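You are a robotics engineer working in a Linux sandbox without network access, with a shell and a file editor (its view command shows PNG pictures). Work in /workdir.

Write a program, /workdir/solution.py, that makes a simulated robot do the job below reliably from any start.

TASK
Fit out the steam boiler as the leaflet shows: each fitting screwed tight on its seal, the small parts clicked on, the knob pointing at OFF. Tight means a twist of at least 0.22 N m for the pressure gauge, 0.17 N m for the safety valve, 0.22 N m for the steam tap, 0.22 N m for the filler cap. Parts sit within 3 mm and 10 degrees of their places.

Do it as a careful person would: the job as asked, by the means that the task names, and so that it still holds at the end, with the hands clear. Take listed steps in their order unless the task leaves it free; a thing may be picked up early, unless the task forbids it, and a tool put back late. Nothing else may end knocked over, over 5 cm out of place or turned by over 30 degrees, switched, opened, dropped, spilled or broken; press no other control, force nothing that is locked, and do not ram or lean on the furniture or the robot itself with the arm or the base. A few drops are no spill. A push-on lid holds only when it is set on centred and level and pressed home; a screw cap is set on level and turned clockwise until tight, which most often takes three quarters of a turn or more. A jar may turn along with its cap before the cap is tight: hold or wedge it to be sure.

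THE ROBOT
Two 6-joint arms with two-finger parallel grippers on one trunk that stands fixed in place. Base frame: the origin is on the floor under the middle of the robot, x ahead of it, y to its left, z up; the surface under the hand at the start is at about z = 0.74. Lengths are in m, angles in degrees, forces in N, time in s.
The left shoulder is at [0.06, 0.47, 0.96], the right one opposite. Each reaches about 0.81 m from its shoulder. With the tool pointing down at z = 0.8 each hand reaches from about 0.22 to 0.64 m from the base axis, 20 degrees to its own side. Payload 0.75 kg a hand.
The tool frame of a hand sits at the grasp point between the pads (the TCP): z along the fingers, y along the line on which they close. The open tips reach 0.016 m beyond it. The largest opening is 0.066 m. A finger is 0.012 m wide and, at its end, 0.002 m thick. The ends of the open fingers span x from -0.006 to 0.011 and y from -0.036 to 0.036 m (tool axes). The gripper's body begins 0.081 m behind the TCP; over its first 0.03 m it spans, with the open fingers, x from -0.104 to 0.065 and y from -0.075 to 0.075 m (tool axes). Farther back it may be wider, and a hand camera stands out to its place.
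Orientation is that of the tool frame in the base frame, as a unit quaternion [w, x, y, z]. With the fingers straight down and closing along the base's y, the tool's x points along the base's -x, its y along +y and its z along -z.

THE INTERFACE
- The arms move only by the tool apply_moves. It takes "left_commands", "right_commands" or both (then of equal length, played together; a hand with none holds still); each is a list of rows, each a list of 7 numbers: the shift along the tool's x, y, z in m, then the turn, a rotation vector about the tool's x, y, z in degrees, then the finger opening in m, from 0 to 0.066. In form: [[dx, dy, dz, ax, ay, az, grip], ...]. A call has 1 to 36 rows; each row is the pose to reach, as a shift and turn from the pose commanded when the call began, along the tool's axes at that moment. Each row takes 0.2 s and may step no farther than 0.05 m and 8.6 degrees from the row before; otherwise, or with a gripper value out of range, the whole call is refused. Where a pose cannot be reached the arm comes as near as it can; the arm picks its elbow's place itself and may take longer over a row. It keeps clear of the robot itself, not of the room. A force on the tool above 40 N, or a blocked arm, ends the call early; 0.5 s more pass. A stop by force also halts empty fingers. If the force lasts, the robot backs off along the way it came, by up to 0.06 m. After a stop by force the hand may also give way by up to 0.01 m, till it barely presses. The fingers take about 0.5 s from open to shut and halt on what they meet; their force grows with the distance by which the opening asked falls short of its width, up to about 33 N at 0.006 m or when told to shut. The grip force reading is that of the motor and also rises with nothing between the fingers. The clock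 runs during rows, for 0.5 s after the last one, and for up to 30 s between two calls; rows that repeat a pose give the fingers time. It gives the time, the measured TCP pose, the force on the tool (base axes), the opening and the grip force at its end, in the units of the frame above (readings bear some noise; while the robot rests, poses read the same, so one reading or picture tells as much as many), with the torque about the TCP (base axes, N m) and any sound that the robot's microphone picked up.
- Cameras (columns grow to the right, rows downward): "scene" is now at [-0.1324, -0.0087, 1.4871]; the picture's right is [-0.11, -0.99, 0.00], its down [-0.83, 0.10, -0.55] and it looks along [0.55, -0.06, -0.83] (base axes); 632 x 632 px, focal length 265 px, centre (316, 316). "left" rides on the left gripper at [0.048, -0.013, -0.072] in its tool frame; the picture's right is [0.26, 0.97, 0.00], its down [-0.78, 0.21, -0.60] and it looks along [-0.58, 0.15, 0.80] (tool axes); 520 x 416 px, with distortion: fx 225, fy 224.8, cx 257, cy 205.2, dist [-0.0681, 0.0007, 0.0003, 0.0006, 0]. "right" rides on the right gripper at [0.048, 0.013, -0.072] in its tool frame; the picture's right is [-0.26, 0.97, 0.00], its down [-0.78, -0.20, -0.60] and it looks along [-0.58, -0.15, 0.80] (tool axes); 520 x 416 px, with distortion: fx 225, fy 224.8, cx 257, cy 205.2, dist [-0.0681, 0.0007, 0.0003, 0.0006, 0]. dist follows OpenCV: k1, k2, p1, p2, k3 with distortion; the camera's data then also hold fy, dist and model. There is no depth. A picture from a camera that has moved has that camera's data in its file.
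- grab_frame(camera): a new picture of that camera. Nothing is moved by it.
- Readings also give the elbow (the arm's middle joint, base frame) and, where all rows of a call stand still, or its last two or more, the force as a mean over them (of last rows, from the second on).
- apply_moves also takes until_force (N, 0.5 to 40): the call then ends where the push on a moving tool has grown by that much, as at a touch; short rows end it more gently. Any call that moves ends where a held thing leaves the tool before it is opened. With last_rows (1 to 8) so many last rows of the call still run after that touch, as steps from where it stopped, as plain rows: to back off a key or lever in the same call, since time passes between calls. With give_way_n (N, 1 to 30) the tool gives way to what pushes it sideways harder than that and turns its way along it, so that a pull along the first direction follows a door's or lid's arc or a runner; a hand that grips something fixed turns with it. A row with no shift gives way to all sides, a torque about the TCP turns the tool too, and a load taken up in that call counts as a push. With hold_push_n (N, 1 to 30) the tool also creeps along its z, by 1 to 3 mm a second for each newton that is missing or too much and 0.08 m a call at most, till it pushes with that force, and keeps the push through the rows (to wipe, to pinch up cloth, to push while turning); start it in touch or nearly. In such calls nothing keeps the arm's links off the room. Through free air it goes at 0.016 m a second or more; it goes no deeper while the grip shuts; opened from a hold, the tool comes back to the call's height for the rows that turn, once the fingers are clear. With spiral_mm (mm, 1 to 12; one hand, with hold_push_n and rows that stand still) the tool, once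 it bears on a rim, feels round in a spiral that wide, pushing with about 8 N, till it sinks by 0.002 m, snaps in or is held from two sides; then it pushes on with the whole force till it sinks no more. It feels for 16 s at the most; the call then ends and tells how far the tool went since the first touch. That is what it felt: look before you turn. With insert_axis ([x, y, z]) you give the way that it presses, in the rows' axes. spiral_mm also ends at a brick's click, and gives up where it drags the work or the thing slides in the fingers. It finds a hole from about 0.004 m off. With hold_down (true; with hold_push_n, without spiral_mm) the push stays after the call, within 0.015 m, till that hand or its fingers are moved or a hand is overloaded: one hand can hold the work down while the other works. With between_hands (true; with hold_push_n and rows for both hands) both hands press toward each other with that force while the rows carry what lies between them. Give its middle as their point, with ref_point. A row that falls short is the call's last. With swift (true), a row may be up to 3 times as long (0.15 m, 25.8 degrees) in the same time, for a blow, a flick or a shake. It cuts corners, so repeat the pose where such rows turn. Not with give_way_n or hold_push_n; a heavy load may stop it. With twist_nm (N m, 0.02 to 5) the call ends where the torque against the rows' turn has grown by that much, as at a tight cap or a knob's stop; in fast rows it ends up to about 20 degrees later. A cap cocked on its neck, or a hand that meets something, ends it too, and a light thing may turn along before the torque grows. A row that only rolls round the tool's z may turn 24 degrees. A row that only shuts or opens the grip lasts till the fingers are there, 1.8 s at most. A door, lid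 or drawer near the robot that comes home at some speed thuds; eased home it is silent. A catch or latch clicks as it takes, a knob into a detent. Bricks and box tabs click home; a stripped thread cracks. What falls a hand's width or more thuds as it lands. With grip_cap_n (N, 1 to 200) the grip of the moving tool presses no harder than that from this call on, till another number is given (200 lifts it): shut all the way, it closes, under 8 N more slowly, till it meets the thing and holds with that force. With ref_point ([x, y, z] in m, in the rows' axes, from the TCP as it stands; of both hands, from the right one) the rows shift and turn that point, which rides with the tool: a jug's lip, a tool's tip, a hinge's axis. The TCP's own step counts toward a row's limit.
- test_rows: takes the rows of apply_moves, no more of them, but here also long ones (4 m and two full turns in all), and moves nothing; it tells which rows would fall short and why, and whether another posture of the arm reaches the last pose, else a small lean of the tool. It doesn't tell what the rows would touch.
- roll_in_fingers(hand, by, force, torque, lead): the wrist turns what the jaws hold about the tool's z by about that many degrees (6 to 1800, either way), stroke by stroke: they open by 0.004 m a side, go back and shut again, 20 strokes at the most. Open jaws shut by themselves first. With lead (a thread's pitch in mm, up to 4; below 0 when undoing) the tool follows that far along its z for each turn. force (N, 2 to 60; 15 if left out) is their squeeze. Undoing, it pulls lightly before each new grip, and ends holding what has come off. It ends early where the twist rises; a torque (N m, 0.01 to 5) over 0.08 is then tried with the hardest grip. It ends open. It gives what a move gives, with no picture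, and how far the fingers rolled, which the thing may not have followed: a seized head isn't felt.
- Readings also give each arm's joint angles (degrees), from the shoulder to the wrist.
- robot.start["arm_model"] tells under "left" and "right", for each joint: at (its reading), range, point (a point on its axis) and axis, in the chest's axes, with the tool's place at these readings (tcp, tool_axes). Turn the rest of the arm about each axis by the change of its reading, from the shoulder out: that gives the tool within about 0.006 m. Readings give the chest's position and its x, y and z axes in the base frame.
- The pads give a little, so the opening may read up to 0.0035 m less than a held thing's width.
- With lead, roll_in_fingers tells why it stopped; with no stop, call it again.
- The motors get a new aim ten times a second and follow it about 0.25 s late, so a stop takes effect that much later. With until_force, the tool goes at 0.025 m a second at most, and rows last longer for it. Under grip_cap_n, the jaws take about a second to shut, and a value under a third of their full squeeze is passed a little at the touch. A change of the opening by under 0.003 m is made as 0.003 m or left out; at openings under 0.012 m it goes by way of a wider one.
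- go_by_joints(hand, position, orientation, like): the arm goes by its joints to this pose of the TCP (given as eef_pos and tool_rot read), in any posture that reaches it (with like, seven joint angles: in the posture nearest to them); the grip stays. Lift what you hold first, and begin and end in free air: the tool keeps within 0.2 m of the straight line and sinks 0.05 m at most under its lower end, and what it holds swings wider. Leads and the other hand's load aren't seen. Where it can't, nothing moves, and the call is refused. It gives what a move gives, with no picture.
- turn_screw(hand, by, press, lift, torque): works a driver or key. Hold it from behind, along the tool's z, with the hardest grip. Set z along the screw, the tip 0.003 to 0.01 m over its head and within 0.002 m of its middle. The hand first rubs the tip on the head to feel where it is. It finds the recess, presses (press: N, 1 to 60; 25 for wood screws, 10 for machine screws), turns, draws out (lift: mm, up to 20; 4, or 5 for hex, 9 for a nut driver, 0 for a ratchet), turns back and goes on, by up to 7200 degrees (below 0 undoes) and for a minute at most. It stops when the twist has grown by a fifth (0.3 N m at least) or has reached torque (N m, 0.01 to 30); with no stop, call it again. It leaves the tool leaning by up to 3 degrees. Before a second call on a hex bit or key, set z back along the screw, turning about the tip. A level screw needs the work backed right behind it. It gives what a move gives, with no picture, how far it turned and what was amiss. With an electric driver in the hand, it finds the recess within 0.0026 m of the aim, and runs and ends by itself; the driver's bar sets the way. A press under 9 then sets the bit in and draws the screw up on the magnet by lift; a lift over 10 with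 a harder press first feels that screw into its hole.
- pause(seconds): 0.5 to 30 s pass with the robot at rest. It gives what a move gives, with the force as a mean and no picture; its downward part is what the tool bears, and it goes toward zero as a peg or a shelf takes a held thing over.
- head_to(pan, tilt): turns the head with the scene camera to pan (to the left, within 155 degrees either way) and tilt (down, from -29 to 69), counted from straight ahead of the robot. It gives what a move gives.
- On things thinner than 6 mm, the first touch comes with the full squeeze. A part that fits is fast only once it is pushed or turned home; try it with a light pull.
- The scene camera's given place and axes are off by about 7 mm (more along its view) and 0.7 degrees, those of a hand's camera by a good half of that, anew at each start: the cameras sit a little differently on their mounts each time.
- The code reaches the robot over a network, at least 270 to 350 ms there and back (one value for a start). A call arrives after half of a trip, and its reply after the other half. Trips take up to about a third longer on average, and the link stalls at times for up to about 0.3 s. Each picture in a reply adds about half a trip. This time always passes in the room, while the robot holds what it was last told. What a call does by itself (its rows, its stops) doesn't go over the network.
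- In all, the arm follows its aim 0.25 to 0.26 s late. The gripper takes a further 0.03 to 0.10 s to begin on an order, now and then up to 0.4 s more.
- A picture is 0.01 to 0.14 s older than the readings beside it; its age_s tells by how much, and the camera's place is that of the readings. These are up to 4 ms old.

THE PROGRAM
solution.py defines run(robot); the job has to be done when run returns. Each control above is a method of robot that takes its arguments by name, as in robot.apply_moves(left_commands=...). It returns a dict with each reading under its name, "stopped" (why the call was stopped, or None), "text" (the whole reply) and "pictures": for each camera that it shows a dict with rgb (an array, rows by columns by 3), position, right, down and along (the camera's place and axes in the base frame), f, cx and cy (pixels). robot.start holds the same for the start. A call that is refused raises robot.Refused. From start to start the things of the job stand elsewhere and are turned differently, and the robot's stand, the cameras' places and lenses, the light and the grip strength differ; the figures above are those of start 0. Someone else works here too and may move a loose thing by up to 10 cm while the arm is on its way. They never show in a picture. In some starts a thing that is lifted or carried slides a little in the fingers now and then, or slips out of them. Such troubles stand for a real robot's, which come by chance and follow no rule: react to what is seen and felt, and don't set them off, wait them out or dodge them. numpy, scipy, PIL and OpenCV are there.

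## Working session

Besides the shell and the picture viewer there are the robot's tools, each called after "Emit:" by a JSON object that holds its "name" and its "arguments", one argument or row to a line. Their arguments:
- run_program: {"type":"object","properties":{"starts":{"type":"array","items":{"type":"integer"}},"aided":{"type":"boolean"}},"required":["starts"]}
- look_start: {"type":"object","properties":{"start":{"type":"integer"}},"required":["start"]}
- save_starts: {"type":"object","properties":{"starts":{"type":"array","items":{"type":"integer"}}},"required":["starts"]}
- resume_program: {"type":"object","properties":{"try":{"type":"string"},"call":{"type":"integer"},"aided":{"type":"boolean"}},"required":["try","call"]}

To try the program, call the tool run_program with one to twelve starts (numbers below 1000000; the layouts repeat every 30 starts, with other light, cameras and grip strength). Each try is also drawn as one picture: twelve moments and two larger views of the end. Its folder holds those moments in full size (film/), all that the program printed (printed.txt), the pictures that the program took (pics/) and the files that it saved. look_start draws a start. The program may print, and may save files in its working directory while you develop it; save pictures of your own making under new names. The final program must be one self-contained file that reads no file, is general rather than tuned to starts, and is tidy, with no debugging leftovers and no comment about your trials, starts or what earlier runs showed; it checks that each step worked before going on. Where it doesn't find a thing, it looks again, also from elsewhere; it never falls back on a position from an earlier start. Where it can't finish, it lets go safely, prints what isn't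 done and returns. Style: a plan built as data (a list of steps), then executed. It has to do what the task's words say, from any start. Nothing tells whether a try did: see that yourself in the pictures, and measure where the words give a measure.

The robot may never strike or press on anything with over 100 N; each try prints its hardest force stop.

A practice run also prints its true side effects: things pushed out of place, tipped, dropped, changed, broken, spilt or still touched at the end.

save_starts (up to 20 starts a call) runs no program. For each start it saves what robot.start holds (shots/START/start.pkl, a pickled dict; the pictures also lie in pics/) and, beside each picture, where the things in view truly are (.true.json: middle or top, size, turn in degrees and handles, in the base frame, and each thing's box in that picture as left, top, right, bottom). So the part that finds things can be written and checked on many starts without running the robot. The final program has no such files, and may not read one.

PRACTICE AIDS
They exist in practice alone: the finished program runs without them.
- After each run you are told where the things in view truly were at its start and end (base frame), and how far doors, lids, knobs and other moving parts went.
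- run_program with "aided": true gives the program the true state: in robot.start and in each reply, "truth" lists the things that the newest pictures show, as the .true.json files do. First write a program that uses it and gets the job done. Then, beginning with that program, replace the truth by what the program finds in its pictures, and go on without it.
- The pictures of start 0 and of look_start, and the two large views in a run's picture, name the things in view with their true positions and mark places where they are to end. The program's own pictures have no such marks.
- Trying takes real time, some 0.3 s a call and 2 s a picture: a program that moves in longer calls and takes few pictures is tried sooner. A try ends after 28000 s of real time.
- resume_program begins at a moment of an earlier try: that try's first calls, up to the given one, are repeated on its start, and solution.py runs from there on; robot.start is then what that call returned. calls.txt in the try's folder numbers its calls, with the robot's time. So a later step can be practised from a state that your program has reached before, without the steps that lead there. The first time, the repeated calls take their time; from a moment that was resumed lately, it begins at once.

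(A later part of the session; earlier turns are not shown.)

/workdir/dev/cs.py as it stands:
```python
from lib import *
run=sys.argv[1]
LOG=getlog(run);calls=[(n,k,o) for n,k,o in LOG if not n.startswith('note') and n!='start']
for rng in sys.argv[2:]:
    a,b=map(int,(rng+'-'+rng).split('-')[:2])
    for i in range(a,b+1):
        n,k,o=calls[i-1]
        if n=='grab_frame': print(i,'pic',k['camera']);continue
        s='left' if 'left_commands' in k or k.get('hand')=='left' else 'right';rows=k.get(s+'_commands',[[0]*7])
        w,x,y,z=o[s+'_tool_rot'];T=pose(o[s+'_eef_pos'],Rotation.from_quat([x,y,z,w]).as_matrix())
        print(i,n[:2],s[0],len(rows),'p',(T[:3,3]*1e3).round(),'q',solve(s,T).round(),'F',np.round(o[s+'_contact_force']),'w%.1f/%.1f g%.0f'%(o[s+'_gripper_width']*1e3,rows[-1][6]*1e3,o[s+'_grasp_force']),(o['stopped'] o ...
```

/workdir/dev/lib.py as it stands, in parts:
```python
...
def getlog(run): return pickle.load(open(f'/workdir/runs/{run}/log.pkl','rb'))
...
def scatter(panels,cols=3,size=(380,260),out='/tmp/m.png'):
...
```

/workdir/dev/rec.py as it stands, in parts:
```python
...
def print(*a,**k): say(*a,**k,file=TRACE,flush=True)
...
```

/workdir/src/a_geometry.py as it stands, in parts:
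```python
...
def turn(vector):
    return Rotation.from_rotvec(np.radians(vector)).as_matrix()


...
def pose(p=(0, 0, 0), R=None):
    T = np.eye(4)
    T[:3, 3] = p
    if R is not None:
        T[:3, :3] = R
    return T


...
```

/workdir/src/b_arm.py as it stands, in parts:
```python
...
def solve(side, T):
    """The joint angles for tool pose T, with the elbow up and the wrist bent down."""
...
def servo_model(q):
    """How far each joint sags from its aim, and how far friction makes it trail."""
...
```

```bash
cd /workdir && diff dev/src_v6/f_things.py src/f_things.py | head -60; grep -n -A28 "def take" dev/src_v6/j_hands.py | head -50; cat dev/lib.py | head -40; cat dev/t84.py
```

```text
58,60c58,59
<     wide it is between them, how far past the axis they reach, the step between the azimuths at which they fit,
<     and how far beside the axis they meet. With no depth, their lowest corners stand on the thing. A loose hold
<     shuts only to that width."""
---
>     wide it is between them, how far past the axis they reach, and the step between the azimuths at which they fit.
>     With no depth, their lowest corners stand on the thing. A loose hold shuts only to that width."""
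62,63c61,62
<     def __init__(self, low, width, depth=5.5, step=15, aside=0, leans=(0, 135), loose=False, high=99):
<         self.low, self.width, self.aside, self.loose = low * MM, width * MM, aside * MM, loose
---
>     def __init__(self, low, width, depth=5.5, step=15, leans=(0, 135), loose=False, high=99):
>         self.low, self.width, self.loose = low * MM, width * MM, loose
69c68
<         self.tools = shift(z=heights[:, None] * MM) @ rot('z', AZIMUTHS) @ shift(y=aside * MM) \
---
>         self.tools = shift(z=heights[:, None] * MM) @ rot('z', AZIMUTHS) \
87c86,87
<         self.middle = UP * self.shape.skin[0][self.shape.skin[2] == colour, 2].mean()
---
>         self.middle = self.patch(colour)
>         self.clues = [colour] + [BRASS] * (colour == PALE)  # a dial may face away, and then its foot shows
97a98,101
>     def patch(self, colour):
>         """The point on its axis round which it has this colour."""
>         return UP * self.shape.skin[0][self.shape.skin[2] == colour, 2].mean()
> 
116,121c120,122
< def seal(name, colour, inner, outer, cradle=None):
<     """A small ring is pinched lightly. A big one is cradled off its peg, and else taken by its wall."""
<     chord = np.sqrt(inner ** 2 - HALF_TIP ** 2)
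<     holds = [Hold(0.2, 2 * outer - 2.2, leans=(0, 55), loose=True)] if cradle is None else \
<         [Hold(-10.5, cradle, 12, leans=(0, 30), loose=True),
<          Hold(0.6, outer - chord, aside=(outer + chord) / 2, leans=(0, 55))]
---
> def seal(name, colour, inner, outer):
>     """A ring is pinched so lightly that it stays round; on its peg the fingertips can reach past it."""
>     holds = [Hold(-4, 2 * outer - 3.2, 6, leans=(0, 45), loose=True), Hold(0.2, 2 * outer - 2.2, leans=(0, 55), loose=True)]
152c153
<         seal('black seal', BLACK, 19.8, 25.8, 49.3), seal('green seal', GREEN, 9.05, 15.05, 27.3),
---
>         seal('black seal', BLACK, 19.8, 25.8), seal('green seal', GREEN, 9.05, 15.05),
171c172
<               [Hold(40, 25), Hold(31, 25), Hold(1, 24.5, leans=(135, 150), high=11)]),
---
>               [Hold(40, 25), Hold(31, 25), Hold(1, 27, leans=(135, 150), high=11)]),
177c178
<               [Hold(37.5, 24.3), Hold(1, 27.5, leans=(135, 150), high=11)]),
---
>               [Hold(37.5, 24.3), Hold(1, 30, leans=(135, 150), high=11)]),
64:    def take(self, thing, grasp):
65-        arm, hold, planned, views = grasp.arm, grasp.hold, thing.T, []
66-        self.hover(arm, planned @ grasp.tool, hold.opening(0.007))
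67-        for height in (0.016, 0.008):
68-            views.append(self.look(arm))
69-            self.confirm(thing, views)
70-            target = (unspun(thing.T, planned) if hold.any_spin else thing.T) @ grasp.tool
71-            if norm(gap(target, planned @ grasp.tool)[3:]) > 35:
72-                raise Trouble(f'the {thing.name} lies otherwise than it seemed')
73-            self.slide(arm, above(target, height), 0.1)
74-        arm.home_in(target, grasp.point, 0.8 * MM)
75-        if hold.loose:
76-            self.set_grip(arm, hold.width + 0.004)
77-            self.set_grip(arm, hold.width - 0.6 * MM * (thing.misses % 4))
78-            if arm.width > hold.width + 0.004:
79-                raise Trouble(f'the fingers met something beside the {thing.name}')
80-        else:
81-            self.shut(arm, thing, hold, thing.squeeze)
82-        in_hand = inverse(arm.tool) @ thing.T
83-        off_centre = (apply(in_hand, hold.middle) - apply(inverse(grasp.tool), hold.middle))[1]
84-        arm.held, arm.grasp, arm.in_hand = thing, grasp, shift(y=-off_centre) @ in_hand
85-        self.rise(arm, pace=0.08 if hold.loose else 0.12)
86-        self.check_hand(arm, self.look(arm))
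87-
88-    def check_hand(self, arm, view):
89-        """Measures how the held thing sits between the fingers."""
90-        thing, back, guess, pivot = arm.held, inverse(arm.mount), arm.in_hand, arm.grasp.hold.middle
91-        doubt = np.array([2 * MM, 0.5 * MM, 2 * MM, 1.5, 5, 1.5, 4])
92-        target = (view, thing.shape, lambda x: back @ vary(guess, pivot, x), self.bodies(view, [thing]))
--
140:    def takeable(self, thing):
141-        return thing.T is not None and not thing.fitted \
142-            and self.taking_costs(thing, thing.T, self.bulks([thing])).min() < TAKEABLE
143-
144-    def shove(self, thing, shove):
145-        arm, planned, end = shove.pusher.arm, thing.centre, shove.pusher.end
146-        arm.grip = 0
147-        self.go(arm, arm.joints_for(above(shove.tool, HOVER)))
148-        view = self.look(arm)
149-        if arm.held is not None:
150-            self.check_hand(arm, view)
151-            end = pusher(arm, arm.held, arm.in_hand).end
152-        with suppress(Trouble):  # the pusher may hide the thing
153-            self.confirm(thing, [view])
154-        start = pose((thing.centre - planned) * [1, 1, 0]) @ shove.tool @ pose(shove.pusher.end - end)
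155-        self.slide(arm, above(start, 0.015), 0.1)
156-        arm.sink(start, end)
157-        self.report_shove(thing, shove, start, end)
158-        self.slide(arm, pose(shove.way * SHOVE) @ start, 0.05)
159-        self.report_shove(thing, shove, pose(shove.way * SHOVE) @ start, end)
import os;os.environ['OMP_NUM_THREADS']=os.environ['OPENBLAS_NUM_THREADS']='1'
import sys,glob,pickle,json,time
exec(''.join(open(f).read() for f in sorted(glob.glob('/workdir/src/[a-y]_*.py'))))
np.set_printoptions(precision=2,suppress=True,linewidth=200)
def getlog(run): return pickle.load(open(f'/workdir/runs/{run}/log.pkl','rb'))
def things_of(t): return {a['name']:a for a in (t.get('things',[]) if isinstance(t,dict) else t or [])}
class Lazy(dict):
    def __missing__(s,k):
        if k=='rgb': return cv2.imread(s['file'])[:,:,::-1].copy()
        raise KeyError(k)
def pics(run):
    """(index in log, camera, picture dict, last reading, truth)"""
    LOG=getlog(run);files={c:sorted(glob.glob(f'/workdir/runs/{run}/pics/*_{c}.png'),key=lambda f:int(os.path.basename(f).split('_')[0])) for c in('left','right','scene')};cnt={c:0 for c in files};out=[];last=None
    for i,(n,a,o) in enumerate(LOG):
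        if 'left_eef_pos' in o: last=o
        for c,p in o.get('pictures',{}).items():
            f=files[c][cnt[c]];cnt[c]+=1;p=dict(p);p=Lazy(p);p['file']=f;out.append((i,c,p,last,things_of(o.get('truth'))))
    return LOG,out
def overlay(v,outs,scale=3,crop=True,size=256,flip=True):
    im=cv2.resize(v.rgb[:,:,::-1].copy(),None,fx=scale,fy=scale,interpolation=cv2.INTER_CUBIC);U=[]
    for o in outs:
        if not o.count: continue
        uv=v.project(o.points);U.append(uv)
        for p,g in zip(uv,o.weight*(np.abs(o.offset)<0.8)): cv2.circle(im,tuple(np.round(((p+0.5)*scale-0.5)*8).astype(int)),7,(255,255,0) if g>0.25 else (255,0,255),-1,cv2.LINE_AA,3)
    if crop and U:
        U=np.vstack(U);a,b=U.min(0),U.max(0);m=((a+b)/2*scale).astype(int)+900;r=min(int(max((b-a).max(),20)*scale*.62),890);im=cv2.copyMakeBorder(im,900,900,900,900,0)[m[1]-r:m[1]+r,m[0]-r:m[0]+r]
    if crop: im=cv2.resize(im,(size,size),interpolation=cv2.INTER_AREA)
    return np.ascontiguousarray(im[::-1,::-1] if flip else im)
def sheet(ims,cols,out='/workdir/dev/m.png'):
    ims=list(ims)
    while len(ims)%cols: ims.append(ims[0]*0)
    cv2.imwrite(out,np.vstack([np.hstack(ims[i:i+cols]) for i in range(0,len(ims),cols)]))
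def scatter(panels,cols=3,size=(380,260),out='/tmp/m.png'):
    ims=[]
    for title,x,y in panels:
        im=np.full((size[1],size[0],3),255,np.uint8);x,y=np.asarray(x,float),np.asarray(y,float);lo=np.array([x.min(),y.min()]);hi=np.array([x.max(),y.max()])+1e-9
        f=lambda a,b:(int(10+(a-lo[0])/(hi[0]-lo[0])*(size[0]-20)),int(size[1]-10-(b-lo[1])/(hi[1]-lo[1])*(size[1]-35)))
        cv2.line(im,f(lo[0],0),f(hi[0],0),(200,200,200));cv2.line(im,f(0,lo[1]),f(0,hi[1]),(200,200,200))
        for a,b in zip(x,y): cv2.circle(im,f(a,b),2,(160,0,0),-1)
        cv2.putText(im,'%s x[%.2f %.2f] y[%.2f %.2f]'%(title,lo[0],hi[0],lo[1],hi[1]),(3,14),0,.42,(0,0,0),1);cv2.rectangle(im,(0,0),(size[0]-1,size[1]-1),(0,0,0));ims.append(im)
from cases import *
from t77 import views_of
ims=[]
for run in ('071_start78','071_start64'):
    W=case(run);V,L=views_of(run,W);_,P=pics(run);P=[p for p in P if p[1]!='scene'];c=[]
    for j,(v,(i,cam,p,last,tr)) in enumerate(zip(V,P)):
        g=tr.get('pressure gauge')
        if not g: continue
        loc=apply(inverse(W.camera(v)),g['centre']);uv=v.project(loc)
        if v.contains(uv,15) and loc[2]>0: c.append((g['tilt']>30,norm(loc),j,v,uv,g))
    for tilted in (True,False):
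        for _,d,j,v,m,g in sorted([x for x in c if x[0]==tilted],key=lambda x:x[1])[:7 if tilted else 2]:
            k=200/(225*.09/d);im=cv2.warpAffine(v.rgb[:,:,::-1].copy(),np.array([[k,0,100-k*m[0]],[0,k,100-k*m[1]]]),(200,200),flags=cv2.INTER_CUBIC)
            cv2.putText(im,'%d %.2f t%d'%(j,d,g['tilt']),(3,14),0,.5,(255,255,255),1);ims.append(im)
    print(g)
sheet(ims,6,'/tmp/m.png')
```

```bash
cd /workdir && for s in 60 79 70 64 76; do echo "#### $s"; awk '/== green seal/,/== red seal/' runs/072_start$s/trace.txt | cut -c1-140 | head -42; done 2>/dev/null
```

```text
#### 60
== green seal t398 c170
 take green seal c170 left hold 0 lean 45 [0.517, 0.344, 0.764] y-119.0 t0
green seal, try 1: the green seal is not seen in the hand
  set c198 [326. 372. 742.] t0 [0.328, 0.372, 0.742] y-118.0 t0
 take green seal c205 left hold 1 lean 45 [0.328, 0.372, 0.742] y-118.0 t0
  held w25.9 m0.76 [ 0.1 -0.1  1.3  1.2  0.5  1.1]
   sight c236 [ 0.9 -0.8  3.8  0.4 -0.6] m0.85 [0.493, -0.092, 0.87] y-45.0 t1
  sink c243 n1 [-0.3  0.1 -0.5  0.4  0.3] w25.9 F13 [0.492, -0.091, 0.865] y-45.0 t1 
   sight c244 [-0.  -0.3 -1.5  0.  -1. ] m0.78 [0.492, -0.091, 0.865] y-45.0 t1
  seat c247 [ 0.1  5.7 15.6] tilt 55.9 head 60 [0.493, -0.086, 0.859] y-9.0 t64
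green seal, try 2: the green seal is not on its stud
 take green seal c259 right hold 1 lean 36 [0.493, -0.086, 0.859] y-9.0 t64
green seal, try 3: the green seal is not seen in the hand
  set c282 [ 352. -336.  742.] t0 [0.499, -0.082, 0.854] y-11.0 t68
 take green seal c289 right hold 1 lean 30 [0.499, -0.082, 0.854] y-11.0 t68
  held w26.3 m0.68 [-2.6  0.1  1.5 -2.   2.6  0.7]
   sight c317 [-0.4  0.6  4.9  4.8  0.3] m0.83 [0.494, -0.096, 0.875] y-7.0 t6
  sink c322 n3 [-0.2 -0.8 -1.7  4.3  0.8] w26.3 F10 [0.495, -0.098, 0.867] y-7.0 t6 
   sight c323 [-0.3 -0.3 -4.1  3.6  0.1] m0.82 [0.495, -0.098, 0.867] y-7.0 t6
  seat c326 [-0.1 -4.2 15.2] tilt 57.2 head 114 [0.495, -0.101, 0.859] y-3.0 t60
green seal, try 4: the green seal is not on its stud
FAILED green seal
== red seal t681 c332
#### 79
== green seal t592 c207
 take green seal c207 left hold 0 lean 37 [0.533, 0.402, 0.764] y-89.0 t0
  held w25.8 m0.54 [ 0.8 -0.5  2.6  0.7  7.2  1.5]
   sight c236 [ 0.8 -0.6  3.7 -1.3 -0.8] m0.85 [0.493, -0.043, 0.87] y-70.0 t0
   sight c254 [ 0.1 -0.3  4.6 -1.3 -0.4] m0.90 [0.489, -0.042, 0.873] y-69.0 t2
  sink c258 n4 [ 0.8  0.5 -2.  -0.5 -0.6] w25.8 F11 [0.49, -0.041, 0.865] y-69.0 t2 
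   sight c259 [ 1.7  0.2 -3.9 -3.5 -4.2] m0.81 [0.49, -0.041, 0.865] y-69.0 t2
  sink c265 n0 [ 0.1  0.8 -4.2 -3.2 -3.8] w27.9 F6 [0.489, -0.041, 0.863] y-71.0 t28 
green seal, try 1: the green seal sits badly in the hand
  set c280 [365. 276. 742.] t0 [0.49, -0.043, 0.859] y-87.0 t58
 take green seal c287 right hold 1 lean 24 [0.49, -0.043, 0.859] y-87.0 t58
green seal, try 2: the green seal is not where it was
 take green seal c299 right hold 1 lean 37 [0.49, -0.043, 0.859] y-87.0 t58
green seal, try 3: the green seal is not seen in the hand
  set c328 [304. -24. 742.] t0 [0.491, -0.042, 0.859] y-91.0 t59
 take green seal c336 right hold 1 lean 34 [0.491, -0.042, 0.859] y-91.0 t59
green seal, try 4: the green seal is not seen in the hand
FAILED green seal
!! 363 stopped in row 1 (right hand): the force on the tool passed its limit at 57 N (the reading
  set c364 [ 412. -420.  742.] t0 [0.491, -0.043, 0.859] y-91.0 t59
END t901 cpu 160 c372 black seal FAILED; green seal FAILED
#### 70
== green seal t430 c190
 take green seal c190 left hold 0 lean 37 [0.53, 0.447, 0.764] y-64.0 t0
green seal, try 1: the green seal is not seen in the hand
  set c218 [339. 420. 742.] t0 [0.529, 0.446, 0.764] y-70.0 t0
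 take green seal c225 left hold 0 lean 37 [0.529, 0.446, 0.764] y-70.0 t0
green seal, try 2: the green seal is not seen in the hand
  set c251 [340. 421. 742.] t0 [0.344, 0.421, 0.742] y156.0 t0
 take green seal c258 left hold 1 lean 37 [0.344, 0.421, 0.742] y156.0 t0
green seal, try 3: the green seal is not seen in the hand
  set c281 [340. 421. 742.] t0 [1.764, 1.694, 0.018] y27.0 t90
green seal, try 4: the green seal is nowhere to be seen
FAILED green seal
== red seal t784 c347
#### 64
== green seal t386 c179
 take green seal c179 left hold 0 lean 45 [0.566, 0.413, 0.764] y-58.0 t0
  held w25.4 m0.58 [-1.6 -0.2  2.9 -3.7 -1.   3.3]
   sight c209 [ 0.5 -0.1  4.6 -0.  -0.2] m0.64 [0.544, -0.044, 0.873] y-145.0 t6
  sink c214 n3 [ 0.4  0.6 -1.7  0.3  0.3] w25.4 F20 [0.544, -0.043, 0.866] y-145.0 t6 
   sight c215 [-0.1  0.7 -3.4 -2.  -1.2] m0.58 [0.544, -0.043, 0.866] y-145.0 t6
  seat c218 [-0.3  0.9 17.1] tilt 7.4 head 32 [0.545, -0.043, 0.86] y-147.0 t35
!! 249 stopped in row 2 (right hand): the force on the tool passed its limit at 40 N (the reading
  push c250 n17 left 8.4 click 0 r lean 32 [-1.9 -1.8] [0.544, -0.043, 0.86] y-143.0 t39
  seat c253 [-0.7  1.2 17.6] tilt 45.2 head 37 [0.544, -0.042, 0.859] y-148.0 t45
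green seal, try 1: the green seal is not on its stud
 take green seal c264 right hold 1 lean 26 [0.544, -0.042, 0.859] y-148.0 t45
  held w26.5 m0.95 [ 1.5 -0.4  4.2  1.3  4.  -0.4]
   sight c291 [-1.1  0.4  4.2 -1.7  0.2] m1.02 [0.544, -0.045, 0.872] y-168.0 t6
   sight c308 [-1.2 -0.3  3.8  0.4  0.4] m1.06 [0.544, -0.046, 0.871] y-168.0 t7
  sink c311 n2 [ 1.2  0.6  3.8  0.9 -0.1] w26.5 F8 [0.547, -0.045, 0.87] y-168.0 t6 
   sight c312 [ 1.3  0.5  2.7 -0.9  0.4] m1.00 [0.547, -0.045, 0.87] y-168.0 t6
  sink c318 n0 [ 0.3  0.2  0.1 -1.1  0.6] w26.5 F6 [0.546, -0.045, 0.867] y-168.0 t6 
   sight c319 [ 0.4  0.3 -0.7 -1.4  0.8] m1.04 [0.546, -0.045, 0.867] y-168.0 t6
  seat c322 [-0.1 -0.2 18.3] tilt 20.0 head 99 [0.545, -0.045, 0.86] y-170.0 t19
  push c353 n19 left -0.1 click 0 r lean 38 [-1.3 -0.6] [0.545, -0.044, 0.847] y-175.0 t0
  seat c356 [0.5 0.7 5. ] tilt 0.6 head 98 [0.545, -0.044, 0.847] y-175.0 t0
ck green_seal 356
== red seal t639 c356
#### 76
== green seal t560 c217
 take green seal c217 left hold 0 lean 45 [0.545, 0.347, 0.764] y-99.0 t0
green seal, try 1: the green seal is not seen in the hand
  set c242 [364. 348. 742.] t0 [0.545, 0.347, 0.764] y-87.0 t0
 take green seal c249 left hold 0 lean 45 [0.545, 0.347, 0.764] y-87.0 t0
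  held w24.7 m0.63 [-3.5 -0.1  1.6  0.8 -1.   0.3]
   sight c278 [0.5 0.2 4.1 2.  0.3] m0.72 [0.544, -0.044, 0.87] y-89.0 t4
   sight c296 [ 0.  -0.1  6.   0.4 -0. ] m0.72 [0.545, -0.044, 0.874] y-89.0 t5
   sight c314 [-0.8 -0.6  4.8 -0.8 -0.7] m0.78 [0.544, -0.045, 0.874] y-89.0 t7
  sink c322 n2 [-0.8  0.7 -1.5 -0.3 -0.4] w24.7 F21 [0.544, -0.044, 0.867] y-89.0 t8 
   sight c323 [-1.   0.4 -1.6 -1.  -0.9] m0.76 [0.544, -0.044, 0.867] y-89.0 t8
  seat c326 [-2.3  3.  14.8] tilt 60.7 head 54 [0.542, -0.04, 0.858] y-135.0 t63
green seal, try 2: the green seal is not on its stud
 take green seal c338 right hold 1 lean 28 [0.542, -0.04, 0.858] y-135.0 t63
  held w25.8 m0.72 [ 2.5  0.1  2.9 -3.9  4.9  4. ]
   sight c360 [-0.3 -0.5  4.7  2.   0.8] m0.91 [0.545, -0.048, 0.874] y-115.0 t7
  sink c367 n1 [-0.2 -1.5 -1.3  1.5  1.1] w25.8 F21 [0.545, -0.048, 0.867] y-115.0 t8 
   sight c368 [-0.2 -1.3 -2.7  4.6  0.9] m0.93 [0.545, -0.048, 0.867] y-115.0 t8
  sink c374 n0 [-1.2  2.  -5.5  4.6  0.9] w25.8 F7 [0.545, -0.046, 0.862] y-115.0 t11 
   sight c375 [-0.3 -0.3 -3.7  8.  -0. ] m0.89 [0.545, -0.046, 0.862] y-115.0 t11
  seat c378 [ 0.5 -0.9 19.5] tilt 2.0 head 71 [0.545, -0.046, 0.862] y-115.0 t11
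  push c405 n16 left 0.6 click 0 r lean 31 [-0.8 -0.2] [0.546, -0.045, 0.847] y-115.0 t0
  seat c408 [0.7 0.2 4.2] tilt 0.4 head 68 [0.546, -0.045, 0.847] y-115.0 t0
ck green_seal 408
END t874 cpu 172 c414 black seal FAILED; green seal +2
```

```bash
cd /workdir && for s in 69 70 74 78; do echo "#### $s"; awk '/== red seal/,/== blue seal/' runs/072_start$s/trace.txt | cut -c1-140 | grep -B3 "try" | head -24; done 2>/dev/null
```

```text
#### 69
 take red seal c300 left hold 0 lean 30 [0.519, 0.377, 0.764] y-110.0 t0
  held w24.5 m0.97 [-1.5  0.   1.2 -0.5  0.9  0.5]
   sight c326 [-1.4  0.8  5.8  0.9  1.4] m0.97 [0.544, 0.056, 0.87] y144.0 t0
red seal, try 1: something is in the way of the left hand
  set c348 [413. 384. 742.] t0 [0.411, 0.383, 0.742] y-101.0 t0
 take red seal c356 left hold 1 lean 30 [0.411, 0.383, 0.742] y-101.0 t0
red seal, try 2: the red seal is not seen in the hand
--
  sink c423 n2 [ 0.2 -0.5  0.5  0.1 -0.3] w23.5 F15 [0.546, 0.055, 0.865] y-88.0 t3 
   sight c424 [ 0.2 -0.3 -0.5 -0.8 -1. ] m0.97 [0.546, 0.055, 0.865] y-88.0 t3
  seat c427 [ 0.4 -0.1 19.3] tilt 0.3 head 16 [0.545, 0.055, 0.862] y-88.0 t10
red seal, try 3: something is in the way of the left hand
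#### 70
== red seal t784 c347
 take red seal c347 left hold 0 lean 22 [0.495, 0.35, 0.764] y-64.0 t0
red seal, try 1: the red seal is not seen in the hand
  set c375 [423. 288. 742.] t0 [0.435, 0.29, 0.742] y82.0 t0
 take red seal c382 left hold 1 lean 22 [0.435, 0.29, 0.742] y82.0 t0
red seal, try 2: the red seal is not seen in the hand
--
  sink c457 n0 [-0.7  0.1 -1.8 -2.4 -1.8] w23.1 F9 [0.491, 0.058, 0.865] y-172.0 t6 
   sight c458 [-0.8 -0.  -2.9 -5.9 -5. ] m0.75 [0.491, 0.058, 0.865] y-172.0 t6
  seat c461 [-1.8  1.8 14.7] tilt 64.8 head 72 [0.491, 0.059, 0.858] y-154.0 t69
red seal, try 3: the red seal is not on its stud
#### 74
== red seal t660 c312
 take red seal c312 left hold 0 lean 7 [0.508, 0.403, 0.764] y-63.0 t0
red seal, try 1: the red seal is not seen in the hand
--
  seat c385 [-0.3  1.3 16.8] tilt 19.8 head 88 [0.494, 0.107, 0.86] y-82.0 t43
  push c407 n11 left -3.9 click 0 l lean 14 [ 4.5 -3.9] [0.49, 0.103, 0.858] y-67.0 t69
  seat c410 [-2.3 -1.1 18.9] tilt 61.7 head 121 [0.49, 0.103, 0.858] y-67.0 t69
red seal, try 2: the red seal is not down on its seat
#### 78
 take red seal c343 right hold 1 lean 22 [0.313, -0.001, 0.742] y162.0 t0
  held w24.1 m0.79 [ 0.6  0.   2.2  1.1 -2.1  3. ]
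   sight c372 [ 0.5 -0.1  2.8  1.5 -1.6] m0.92 [0.541, -0.097, 0.871] y-152.0 t2
red seal, try 1: something is in the way of the right hand
  set c396 [315.   1. 742.] t0 [0.308, -0.002, 0.742] y178.0 t0
 take red seal c405 right hold 1 lean 23 [0.308, -0.002, 0.742] y178.0 t0
red seal, try 2: the red seal is not seen in the hand
```

```bash
cd /workdir/dev && python3 cs.py 072_start61 316-326 ; echo; python3 cs.py 072_start69 320-344; echo;  python3 cs.py 072_start78 366-390; python3 -c "import mujoco" 2>&1 | tail -1; nproc
```

```text
316 ap l 6 p [543.  70. 901.] q [ -36.   45.   54.  -14.   59. -147.] F [ -1.   1. -10.] w31.1/31.5 g0 
317 pic left
318 ap l 1 p [545.  67. 907.] q [ -36.   44.   55.  -15.   57. -148.] F [ 25. -18.   0.] w19.2/18.8 g0 
319 pic left
320 ap l 1 p [544.  67. 907.] q [ -36.   44.   55.  -15.   57. -148.] F [-7.  5. -5.] w19.2/18.8 g0 
321 ap l 11 p [544.  67. 945.] q [ -36.   43.   50.  -14.   63. -149.] F [ -2.   1. -10.] w19.2/18.8 g0 
322 ap l 3 p [ 544.   66. 1029.] q [ -36.   47.   26.  -12.   82. -154.] F [-24.  16.  -8.] w19.2/18.8 g0 
323 ap l 10 p [497.  95. 936.] q [ -45.   28.   79.   17.   45. -146.] F [ 3. -2.  6.] w65.9/66.0 g0 
324 pic left
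325 ap l 10 p [553. 148. 941.] q [ -21.   54.   33.  -37.   93. -103.] F [-30.  11.  -4.] w65.9/66.0 g0 
326 pic left

320 ap l 2 p [541.  59. 896.] q [ -38.   43.   60.  -12.   50. -151.] F [ 4. -3.  6.] w24.5/23.5 g5 
321 ap l 2 p [540.  60. 891.] q [ -38.   43.   61.  -12.   49. -151.] F [ 5. -2.  6.] w24.5/23.5 g4 
322 ap l 2 p [540.  60. 887.] q [ -38.   43.   61.  -12.   49. -151.] F [-12.  10.   1.] w24.5/23.5 g4 
323 pic left
324 ap l 2 p [539.  60. 882.] q [ -38.   44.   61.  -12.   49. -151.] F [-19.  15.  -1.] w24.5/23.5 g4 
325 ap l 2 p [539.  60. 880.] q [ -38.   44.   61.  -12.   49. -151.] F [-15.  14.   1.] w24.5/23.5 g4 
326 pic left
327 ap l 2 p [540.  60. 879.] q [ -38.   44.   61.  -12.   49. -151.] F [-18.  14.   1.] w24.5/23.5 g5 
328 ap l 2 p [541.  59. 878.] q [ -38.   45.   60.  -12.   49. -151.] F [-20.  15.   1.] w24.5/23.5 g4 
329 ap l 2 p [541.  59. 878.] q [ -38.   45.   60.  -12.   49. -151.] F [-21.  16.  -0.] w24.5/23.5 g5 
330 ap l 2 p [541.  59. 879.] q [ -38.   45.   60.  -12.   49. -151.] F [-7.  5.  3.] w24.5/23.5 g4 
331 ap l 2 p [541.  59. 879.] q [ -38.   45.   60.  -12.   49. -151.] F [-6.  5.  2.] w24.5/23.5 g4 
332 ap l 2 p [541.  59. 879.] q [ -38.   45.   60.  -12.   49. -151.] F [ 3. -0.  4.] w24.5/23.5 g4 
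333 ap l 4 p [542.  59. 898.] q [ -38.   44.   58.  -11.   53. -152.] F [-3.  2. -9.] w24.5/23.5 g4 
334 pic left
335 ap l 2 p [542.  59. 901.] q [ -38.   43.   59.  -11.   52. -151.] F [ 25. -19.  -1.] w24.5/23.5 g5 
336 ap l 1 p [542.  59. 900.] q [ -38.   43.   59.  -11.   51. -151.] F [ 2. -1. -3.] w24.5/23.5 g4 
337 ap l 11 p [542.  61. 938.] q [ -38.   41.   55.  -10.   57. -153.] F [ -1.   2. -10.] w24.5/23.5 g4 
338 ap l 36 p [488. 231. 888.] q [-34.  25.  89.  15.  57. -33.] F [ 17. -12.  -3.] w24.5/23.5 g5 
339 ap l 36 p [410. 374. 796.] q [-31.  23. 121.  44.  46.  58.] F [ 4. -2.  6.] w24.5/23.5 g5 
340 ap l 5 p [409. 373. 765.] q [-31.  28. 121.  48.  42.  53.] F [ 0. -0.  6.] w24.5/23.5 g4 
341 ap l 2 p [408. 374. 762.] q [-31.  29. 121.  48.  42.  53.] F [-1.  0.  6.] w24.5/23.5 g4 
342 ap l 2 p [408. 374. 759.] q [-31.  29. 121.  48.  42.  54.] F [-5.  2.  7.] w24.5/23.5 g4 
343 ap l 2 p [411. 373. 758.] q [-31.  29. 121.  49.  41.  53.] F [-0. -1.  6.] w24.5/23.5 g4 
344 ap l 2 p [411. 373. 757.] q [-31.  30. 121.  49.  41.  53.] F [ 2. -1.  8.] w24.5/23.5 g4 

366 ap r 2 p [549. -98. 908.] q [38. 44. 54. -2. 63.  5.] F [4. 3. 4.] w24.1/24.5 g1 
367 ap r 2 p [ 546. -100.  895.] q [38. 44. 56. -2. 61.  5.] F [14. 12.  3.] w24.1/24.5 g2 
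368 pic right
369 ap r 2 p [ 545. -102.  890.] q [38. 44. 57. -2. 61.  4.] F [5. 5. 7.] w24.1/24.5 g2 
370 ap r 2 p [ 545. -101.  889.] q [38. 44. 57. -2. 61.  4.] F [6. 4. 7.] w24.1/24.5 g1 
371 ap r 2 p [ 544. -101.  885.] q [38. 44. 57. -1. 61.  4.] F [-6. -6.  1.] w24.1/24.5 g2 
372 pic right
373 ap r 2 p [ 544. -101.  885.] q [38. 44. 57. -1. 61.  4.] F [-7. -6.  2.] w24.1/24.5 g1 
374 ap r 2 p [ 544. -101.  885.] q [38. 44. 57. -1. 61.  4.] F [1. 1. 4.] w24.1/24.5 g2 
375 ap r 2 p [ 544. -101.  885.] q [38. 44. 57. -1. 61.  4.] F [-1. -1.  3.] w24.1/24.5 g2 
376 ap r 2 p [ 544. -101.  885.] q [38. 44. 57. -1. 61.  4.] F [6. 5. 5.] w24.1/24.5 g2 
377 ap r 2 p [ 543. -102.  884.] q [38. 44. 57. -1. 61.  4.] F [8. 7. 6.] w24.1/24.5 g2 
378 ap r 2 p [ 543. -101.  884.] q [38. 44. 57. -1. 61.  4.] F [-11.  -8.  -1.] w24.1/24.5 g2 
379 ap r 4 p [ 539. -104.  900.] q [38. 43. 55. -2. 65.  5.] F [-4. -3. -9.] w24.1/24.5 g2 
380 pic right
381 ap r 2 p [ 541. -103.  902.] q [38. 43. 55. -1. 64.  4.] F [-5. -4.  0.] w24.1/24.5 g2 
382 ap r 2 p [ 541. -102.  902.] q [38. 43. 55. -1. 64.  4.] F [-16. -12.  -1.] w24.1/24.5 g2 
383 ap r 2 p [ 544. -101.  899.] q [38. 44. 55. -1. 64.  4.] F [-21. -17.  -0.] w24.1/24.5 g1 
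384 pic right
385 ap r 2 p [ 545. -100.  896.] q [38. 45. 54. -2. 64.  4.] F [-23. -18.  -3.] w24.1/24.5 g1 
386 ap r 2 p [ 544. -101.  893.] q [38. 46. 52. -2. 66.  4.] F [-24. -18.  -3.] w24.1/24.5 g2 
387 ap l 2 p [ 303.  415. 1058.] q [-13. -22. 112.  -0.  88.  -1.] F [-5.  2. -6.] w37.1/37.5 g0 
388 ap r 1 p [ 544. -101.  893.] q [38. 46. 52. -1. 66.  4.] F [-9. -7. -5.] w24.1/24.5 g1 
389 ap r 11 p [ 542. -101.  931.] q [38. 45. 47. -1. 73.  4.] F [-4. -2. -9.] w24.1/24.5 g2 
390 ap r 20 p [317.  -9. 807.] q [ 67.  42.  77. -19.  58.  74.] F [3. 4. 5.] w24.1/24.5 g1 
2
```

```bash
cd /workdir/dev && cat > t90.py <<'EOF'
from lib import *
def chain(run):
    cmd={};last={};out=[]
    for i,(n,k,o) in enumerate([c for c in getlog(run) if not c[0].startswith('note') and c[0]!='start']):
        if n=='grab_frame': continue
        s='left' if 'left_commands' in k or k.get('hand')=='left' else 'right'
        w,x,y,z=o[s+'_tool_rot'];q=solve(s,pose(o[s+'_eef_pos'],Rotation.from_quat([x,y,z,w]).as_matrix()))
        if n=='go_by_joints': w,x,y,z=k['orientation'];cmd[s]=pose(k['position'],Rotation.from_quat([x,y,z,w]).as_matrix())
        elif s in cmd: r=k[s+'_commands'][-1];cmd[s]=cmd[s]@pose(r[:3],turn(r[3:6]))
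        if o['stopped'] or 'out of reach' in o['text']: cmd={};last={}
        if s in cmd:
            a=solve(s,cmd[s])
            if s in last: out.append((i+1,s,len(k.get(s+'_commands',[])),a,q,a-last[s][0],q-last[s][1]))
            last[s]=(a,q)
    return out
if __name__=='__main__':
    P=[]
    D=[(r,)+c for r in sorted(glob.glob('/workdir/runs/072_*')) for c in chain(os.path.basename(r)) if c[2]==2]
    A,Q,dA,dQ=(np.array([d[k] for d in D]) for k in (4,5,6,7));sag,fr=servo_model(Q);lead=A-Q+sag
    for j in (0,1,2,3,4,5):
        m=(np.abs(dQ[:,j])<1.5);P.append(('j%d lead/fr vs dq'%j,dQ[m,j],np.clip(lead[m,j]/fr[m,j],-2.5,2.5)))
    scatter(P)
    for r in sorted(set(d[0] for d in D)):
        m=np.array([d[0]==r and d[2]=='left' for d in D]);print(r[-7:],end=' ')
        for j in (0,3,4):
            for sg in (1,-1):
                k=m&(dQ[:,j]*sg>0.08)&(np.abs(dQ[:,j])<1);print('j%d%+d %5.2f±%.2f'%(j,sg,np.median(lead[k,j]),lead[k,j].std()),end=' ')
        print()
EOF
python3 t90.py
```

```text
start37 j0+1  0.09±0.09 j0-1  0.06±0.10 j3+1 -0.07±0.28 j3-1 -0.03±0.17 j4+1  0.02±0.28 j4-1 -0.14±0.40 
start60 j0+1  0.08±0.13 j0-1 -0.02±0.13 j3+1 -0.03±0.29 j3-1  0.08±0.33 j4+1 -0.17±0.28 j4-1 -0.09±0.43 
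start61 j0+1  0.06±0.13 j0-1 -0.09±0.17 j3+1  0.05±0.35 j3-1 -0.04±0.25 j4+1 -0.11±0.20 j4-1 -0.12±0.30 
start64 j0+1  0.06±0.11 j0-1 -0.14±0.14 j3+1  0.01±0.27 j3-1  0.02±0.25 j4+1 -0.06±0.36 j4-1 -0.06±0.31 
start65 j0+1 -0.02±0.11 j0-1 -0.04±0.08 j3+1 -0.03±0.25 j3-1  0.01±0.23 j4+1 -0.08±0.30 j4-1 -0.06±0.29 
start69 j0+1  0.14±0.10 j0-1  0.13±0.19 j3+1 -0.03±0.29 j3-1 -0.03±0.31 j4+1 -0.14±0.37 j4-1 -0.08±0.33 
start70 j0+1 -0.05±0.21 j0-1 -0.09±0.10 j3+1 -0.08±0.26 j3-1 -0.00±0.20 j4+1 -0.06±0.28 j4-1 -0.12±0.24 
start71 j0+1  0.13±0.08 j0-1  0.04±0.14 j3+1 -0.02±0.22 j3-1  0.08±0.18 j4+1  0.26±0.19 j4-1 -0.13±0.27 
start74 j0+1  0.05±0.24 j0-1 -0.03±0.15 j3+1  0.03±0.22 j3-1 -0.07±0.32 j4+1 -0.12±0.52 j4-1 -0.12±0.35 
start76 j0+1 -0.07±0.29 j0-1  0.07±0.13 j3+1 -0.12±0.21 j3-1  0.12±0.29 j4+1 -0.01±0.39 j4-1 -0.20±0.41 
start78 j0+1 -0.01±0.09 j0-1 -0.03±0.05 j3+1 -0.09±0.26 j3-1  0.02±0.19 j4+1  0.01±0.21 j4-1 -0.17±0.28 
start79 j0+1 -0.03±0.33 j0-1 -0.08±0.20 j3+1 -0.06±0.17 j3-1  0.02±0.27 j4+1 -0.02±0.25 j4-1 -0.16±0.33 
```

View /tmp/m.png

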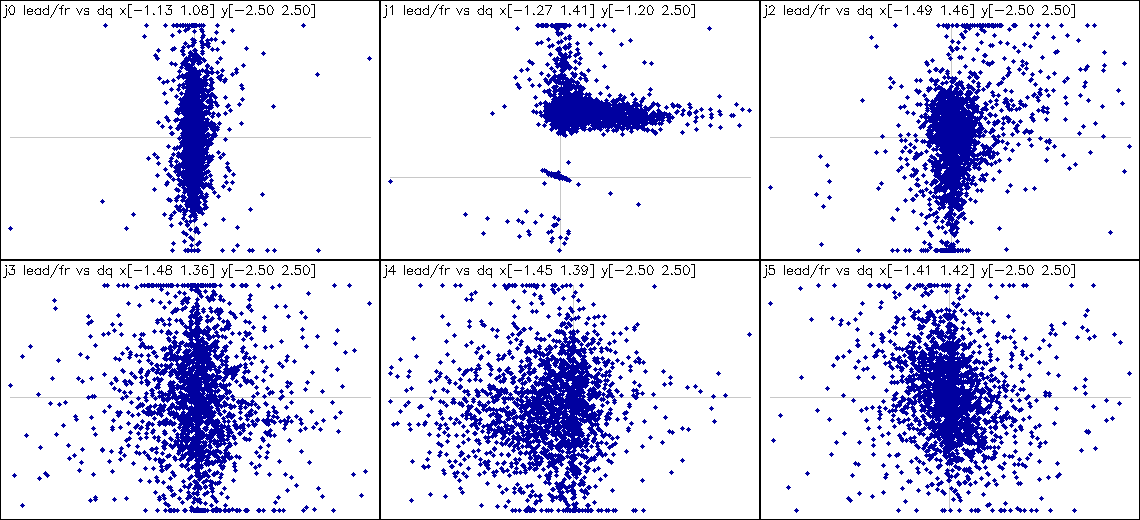

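```bash
cd /workdir/dev && cat > t91.py <<'EOF'
from t90 import *
for run,a,b in (('072_start69',321,332),('072_start78',367,386),('072_start37',55,63),('072_start76',268,322)):
    print(run)
    for i,s,n,A,Q,dA,dQ in chain(run):
        if a<=i<=b:
            sag,fr=servo_model(Q);print(i,n,'dA',dA[:5],'dQ',dQ[:5],'lead',(A-Q+sag)[:5])
EOF
python3 t91.py | cut -c1-150 | head -64
```

```text
072_start69
321 2 dA [-0.    0.16  0.36 -0.06 -0.43] dQ [-0.01  0.05  0.73  0.07 -0.77] lead [-0.13  1.71 -0.01 -0.14  0.19]
322 2 dA [ 0.    0.08  0.   -0.15 -0.09] dQ [-0.04  0.42  0.03 -0.04  0.01] lead [-0.09  1.38 -0.04 -0.25  0.08]
324 2 dA [-0.02  0.62 -0.61  0.18  0.36] dQ [ 0.05  0.46 -0.02 -0.16 -0.04] lead [-0.16  1.55 -0.64  0.09  0.49]
325 2 dA [ 0.    0.2  -0.   -0.08 -0.51] dQ [-0.03  0.21 -0.07 -0.01 -0.03] lead [-0.13  1.54 -0.57  0.02  0.02]
327 2 dA [ 0.    0.16  0.   -0.04 -0.51] dQ [ 0.02  0.29 -0.29 -0.01  0.  ] lead [-0.15  1.42 -0.28 -0.02 -0.49]
328 2 dA [ 0.   -0.    0.   -0.04 -0.19] dQ [ 0.    0.2  -0.3   0.02 -0.01] lead [-0.15  1.22  0.02 -0.07 -0.68]
329 2 dA [-0.   0.   0.  -0.   0.1] dQ [0. 0. 0. 0. 0.] lead [-0.15  1.22  0.02 -0.08 -0.58]
330 2 dA [ 0.   0.   0.  -0.   0.1] dQ [ 0.01  0.01 -0.04  0.    0.03] lead [-0.16  1.21  0.06 -0.08 -0.51]
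331 2 dA [ 0.    0.   -0.   -0.02  0.12] dQ [0. 0. 0. 0. 0.] lead [-0.16  1.21  0.06 -0.1  -0.39]
332 2 dA [ 0.   -0.    0.   -0.02  0.12] dQ [-0.   -0.05  0.12 -0.03 -0.31] lead [-0.15  1.26 -0.06 -0.08  0.04]
072_start78
367 2 dA [ 0.03 -0.56  2.19 -0.07 -1.6 ] dQ [-0.01 -0.12  2.54  0.05 -1.96] lead [-0.06 -0.14  1.01  0.07 -0.34]
369 2 dA [ 0.08  1.71 -0.36 -0.09  0.54] dQ [-0.01  0.22  0.54  0.03 -0.15] lead [ 0.04  1.35  0.11 -0.05  0.34]
370 2 dA [ 0.    0.22  0.    0.23 -0.24] dQ [ 0.01  0.14 -0.05 -0.01 -0.09] lead [0.02 1.42 0.16 0.19 0.19]
371 2 dA [ 0.    0.14  0.    0.2  -0.13] dQ [-0.03  0.3   0.04  0.26 -0.05] lead [0.06 1.27 0.12 0.13 0.11]
373 2 dA [ 0.    0.   -0.    0.11  0.08] dQ [0. 0. 0. 0. 0.] lead [0.06 1.27 0.12 0.23 0.19]
374 2 dA [ 0.   -0.    0.    0.11  0.08] dQ [ 0.06 -0.02  0.03 -0.02 -0.01] lead [-0.    1.28  0.08  0.36  0.28]
375 2 dA [-0.    0.    0.   -0.05  0.06] dQ [0. 0. 0. 0. 0.] lead [-0.    1.28  0.08  0.32  0.35]
376 2 dA [ 0.    0.    0.   -0.05  0.06] dQ [-0.    0.03  0.01  0.05  0.06] lead [0.   1.25 0.07 0.22 0.35]
377 2 dA [ 0.   -0.    0.   -0.08 -0.02] dQ [ 0.03 -0.06  0.32 -0.09 -0.11] lead [-0.03  1.31 -0.25  0.23  0.44]
378 2 dA [ 0.   -0.    0.   -0.11 -0.26] dQ [ 0.01  0.02 -0.03 -0.    0.01] lead [-0.04  1.3  -0.22  0.13  0.17]
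379 4 dA [ 0.01 -3.24 -2.41  0.07  3.87] dQ [ 0.03 -0.99 -1.68 -0.06  3.82] lead [-0.06 -0.97 -0.95  0.26  0.2 ]
381 2 dA [ 0.    2.23  0.    0.   -0.55] dQ [-0.07 -0.01 -0.07  0.23 -0.59] lead [ 0.01  1.28 -0.87  0.03  0.25]
382 2 dA [ 0.    0.25  0.    0.01 -0.58] dQ [ 0.02  0.02 -0.04  0.19 -0.19] lead [-0.01  1.51 -0.83 -0.15 -0.14]
383 2 dA [-0.    0.27  0.   -0.2  -0.55] dQ [ 0.    0.51 -0.34 -0.36 -0.4 ] lead [-0.01  1.28 -0.49  0.01 -0.29]
385 2 dA [ 0.06  1.09 -1.61 -0.07  1.66] dQ [ 0.05  0.84 -1.06 -0.17  0.64] lead [-0.01  1.55 -1.03  0.11  0.74]
386 2 dA [ 0.03  0.76 -0.95  0.    1.18] dQ [-0.06  0.96 -1.49  0.14  1.74] lead [ 0.09  1.35 -0.5  -0.03  0.17]
072_start37
55 3 dA [ 0.18  1.04 -1.19 -0.6  -0.41] dQ [ 0.3   1.09 -0.43 -0.6  -0.17] lead [ 0.11  1.29 -0.65 -0.16 -0.19]
56 2 dA [-0.05  0.41  0.01  0.1  -0.52] dQ [-0.01  0.64 -0.36  0.   -0.27] lead [ 0.08  1.07 -0.27 -0.06 -0.44]
57 2 dA [-0.04  0.19  0.23  0.1  -0.52] dQ [ 0.03  0.3   0.07  0.   -0.37] lead [-0.    0.97 -0.11  0.03 -0.59]
58 2 dA [ 0.    0.13  0.   -0.13 -0.02] dQ [ 0.02  0.02 -0.09 -0.11 -0.18] lead [-0.02  1.08 -0.03  0.01 -0.44]
59 2 dA [-0.    0.11 -0.   -0.09  0.25] dQ [-0.04  0.04 -0.01  0.1  -0.27] lead [ 0.02  1.15 -0.01 -0.18  0.09]
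60 2 dA [-0.    0.08 -0.   -0.07  0.41] dQ [ 0.03  0.05 -0.05  0.01  0.49] lead [-0.02  1.19  0.04 -0.25  0.  ]
61 2 dA [-0.    0.07  0.   -0.17  0.13] dQ [-0.05 -0.01  0.11 -0.2  -0.1 ] lead [ 0.04  1.26 -0.06 -0.22  0.22]
62 2 dA [ 0.  0.  0. -0. -0.] dQ [-0.01  0.04 -0.07 -0.1   0.1 ] lead [ 0.05  1.22  0.   -0.12  0.12]
63 2 dA [ 0.  0.  0. -0.  0.] dQ [-0.03 -0.01  0.03  0.1  -0.1 ] lead [ 0.08  1.23 -0.03 -0.22  0.22]
072_start76
268 2 dA [-0.02  0.46  0.05  0.28 -0.13] dQ [ 0.01  0.37  0.    0.63 -0.04] lead [-0.11  1.82 -0.59  0.41  0.14]
269 2 dA [-0.05  0.32 -0.07  0.12 -0.02] dQ [-0.    0.43 -0.18  0.38  0.13] lead [-0.16  1.71 -0.48  0.15 -0.01]
270 2 dA [-0.06  0.27  0.05 -0.13 -0.22] dQ [ 0.    0.36 -0.11 -0.12  0.04] lead [-0.22  1.62 -0.32  0.14 -0.28]
271 2 dA [ 0.    0.11  0.   -0.48 -0.12] dQ [-0.06  0.16 -0.   -0.67 -0.17] lead [-0.16  1.58 -0.32  0.32 -0.23]
273 2 dA [-0.01  0.42 -0.31  0.26  0.18] dQ [-0.06  0.53 -0.54  0.82 -0.03] lead [-0.11  1.48 -0.09 -0.24 -0.01]
274 2 dA [-0.    0.23  0.11 -0.18 -0.  ] dQ [-0.01  0.1  -0.12 -0.3  -0.03] lead [-0.1   1.61  0.14 -0.12  0.02]
275 2 dA [ 0.01  0.17  0.2  -0.08 -0.01] dQ [-0.04  0.1   0.11 -0.12 -0.06] lead [-0.04  1.67  0.24 -0.08  0.06]
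276 2 dA [ 0.04  0.2   0.14 -0.07 -0.03] dQ [-0.02  0.29  0.13 -0.35 -0.04] lead [0.02 1.58 0.25 0.2  0.07]
277 2 dA [ 0.   -0.    0.    0.73  0.06] dQ [ 0.02  0.04  0.13  0.86 -0.01] lead [-0.    1.54  0.12  0.07  0.14]
279 2 dA [-0.    0.   -0.   -0.18  0.07] dQ [0. 0. 0. 0. 0.] lead [-0.    1.54  0.12 -0.11  0.21]
280 2 dA [-0.   -0.   -0.   -0.18  0.07] dQ [ 0.03  0.21 -0.19 -0.05  0.77] lead [-0.03  1.33  0.31 -0.24 -0.5 ]
281 2 dA [ 0.   -0.    0.   -0.18 -0.48] dQ [-0.04 -0.1   0.25 -0.06 -1.03] lead [ 0.01  1.43  0.05 -0.36  0.05]
282 2 dA [ 0.    0.    0.   -0.1   0.16] dQ [0. 0. 0. 0. 0.] lead [ 0.01  1.43  0.05 -0.46  0.21]
283 2 dA [ 0.    0.   -0.   -0.1   0.16] dQ [-0.02  0.05 -0.16 -0.33  0.25] lead [ 0.03  1.38  0.21 -0.23  0.11]
284 2 dA [-0.    0.    0.    0.41  0.09] dQ [ 0.06  0.    0.05 -0.4   0.  ] lead [-0.04  1.38  0.16  0.58  0.2 ]
285 4 dA [-0.01 -3.82 -1.5   1.53  3.18] dQ [-0.02 -1.05 -0.98  1.76  3.02] lead [-0.02 -1.39 -0.35  0.35  0.36]
287 2 dA [ 0.    0.   -0.   -0.02 -0.59] dQ [-0.07 -0.39 -0.11  0.44 -0.73] lead [ 0.04 -1.   -0.24 -0.12  0.51]
288 2 dA [ 0.05  2.94 -1.25  0.48  1.31] dQ [ 0.04  0.18 -0.76 -0.01  1.39] lead [ 0.06  1.76 -0.73  0.38  0.42]
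289 2 dA [ 0.05  0.83 -1.2   0.51  0.88] dQ [ 0.04  0.96 -1.59  0.99  1.14] lead [ 0.07  1.63 -0.34 -0.1   0.16]
290 2 dA [ 0.    0.19 -0.   -0.15 -0.12] dQ [-0.04  0.26 -0.02 -0.03 -0.  ] lead [ 0.1   1.56 -0.33 -0.23  0.04]
292 2 dA [ 0.1   0.69 -0.84 -0.12  0.66] dQ [ 0.1   0.47 -0.35 -0.53  0.17] lead [ 0.1   1.78 -0.82  0.19  0.53]
293 2 dA [ 0.06  0.56 -0.58 -0.    0.42] dQ [-0.02  0.73 -1.    0.37  0.48] lead [ 0.18  1.63 -0.4  -0.18  0.47]
294 2 dA [ 0.    0.16 -0.    0.22  0.18] dQ [0.02 0.08 0.03 0.06 0.17] lead [ 0.16  1.71 -0.42 -0.02  0.48]
295 2 dA [ 0.    0.12  0.    0.04 -0.01] dQ [-0.03  0.14 -0.06  0.16  0.03] lead [ 0.19  1.69 -0.36 -0.14  0.44]
297 2 dA [ 0.    0.12  0.    0.01 -0.04] dQ [ 0.05  0.44 -0.44  0.16  0.56] lead [ 0.14  1.37  0.08 -0.28 -0.16]
```

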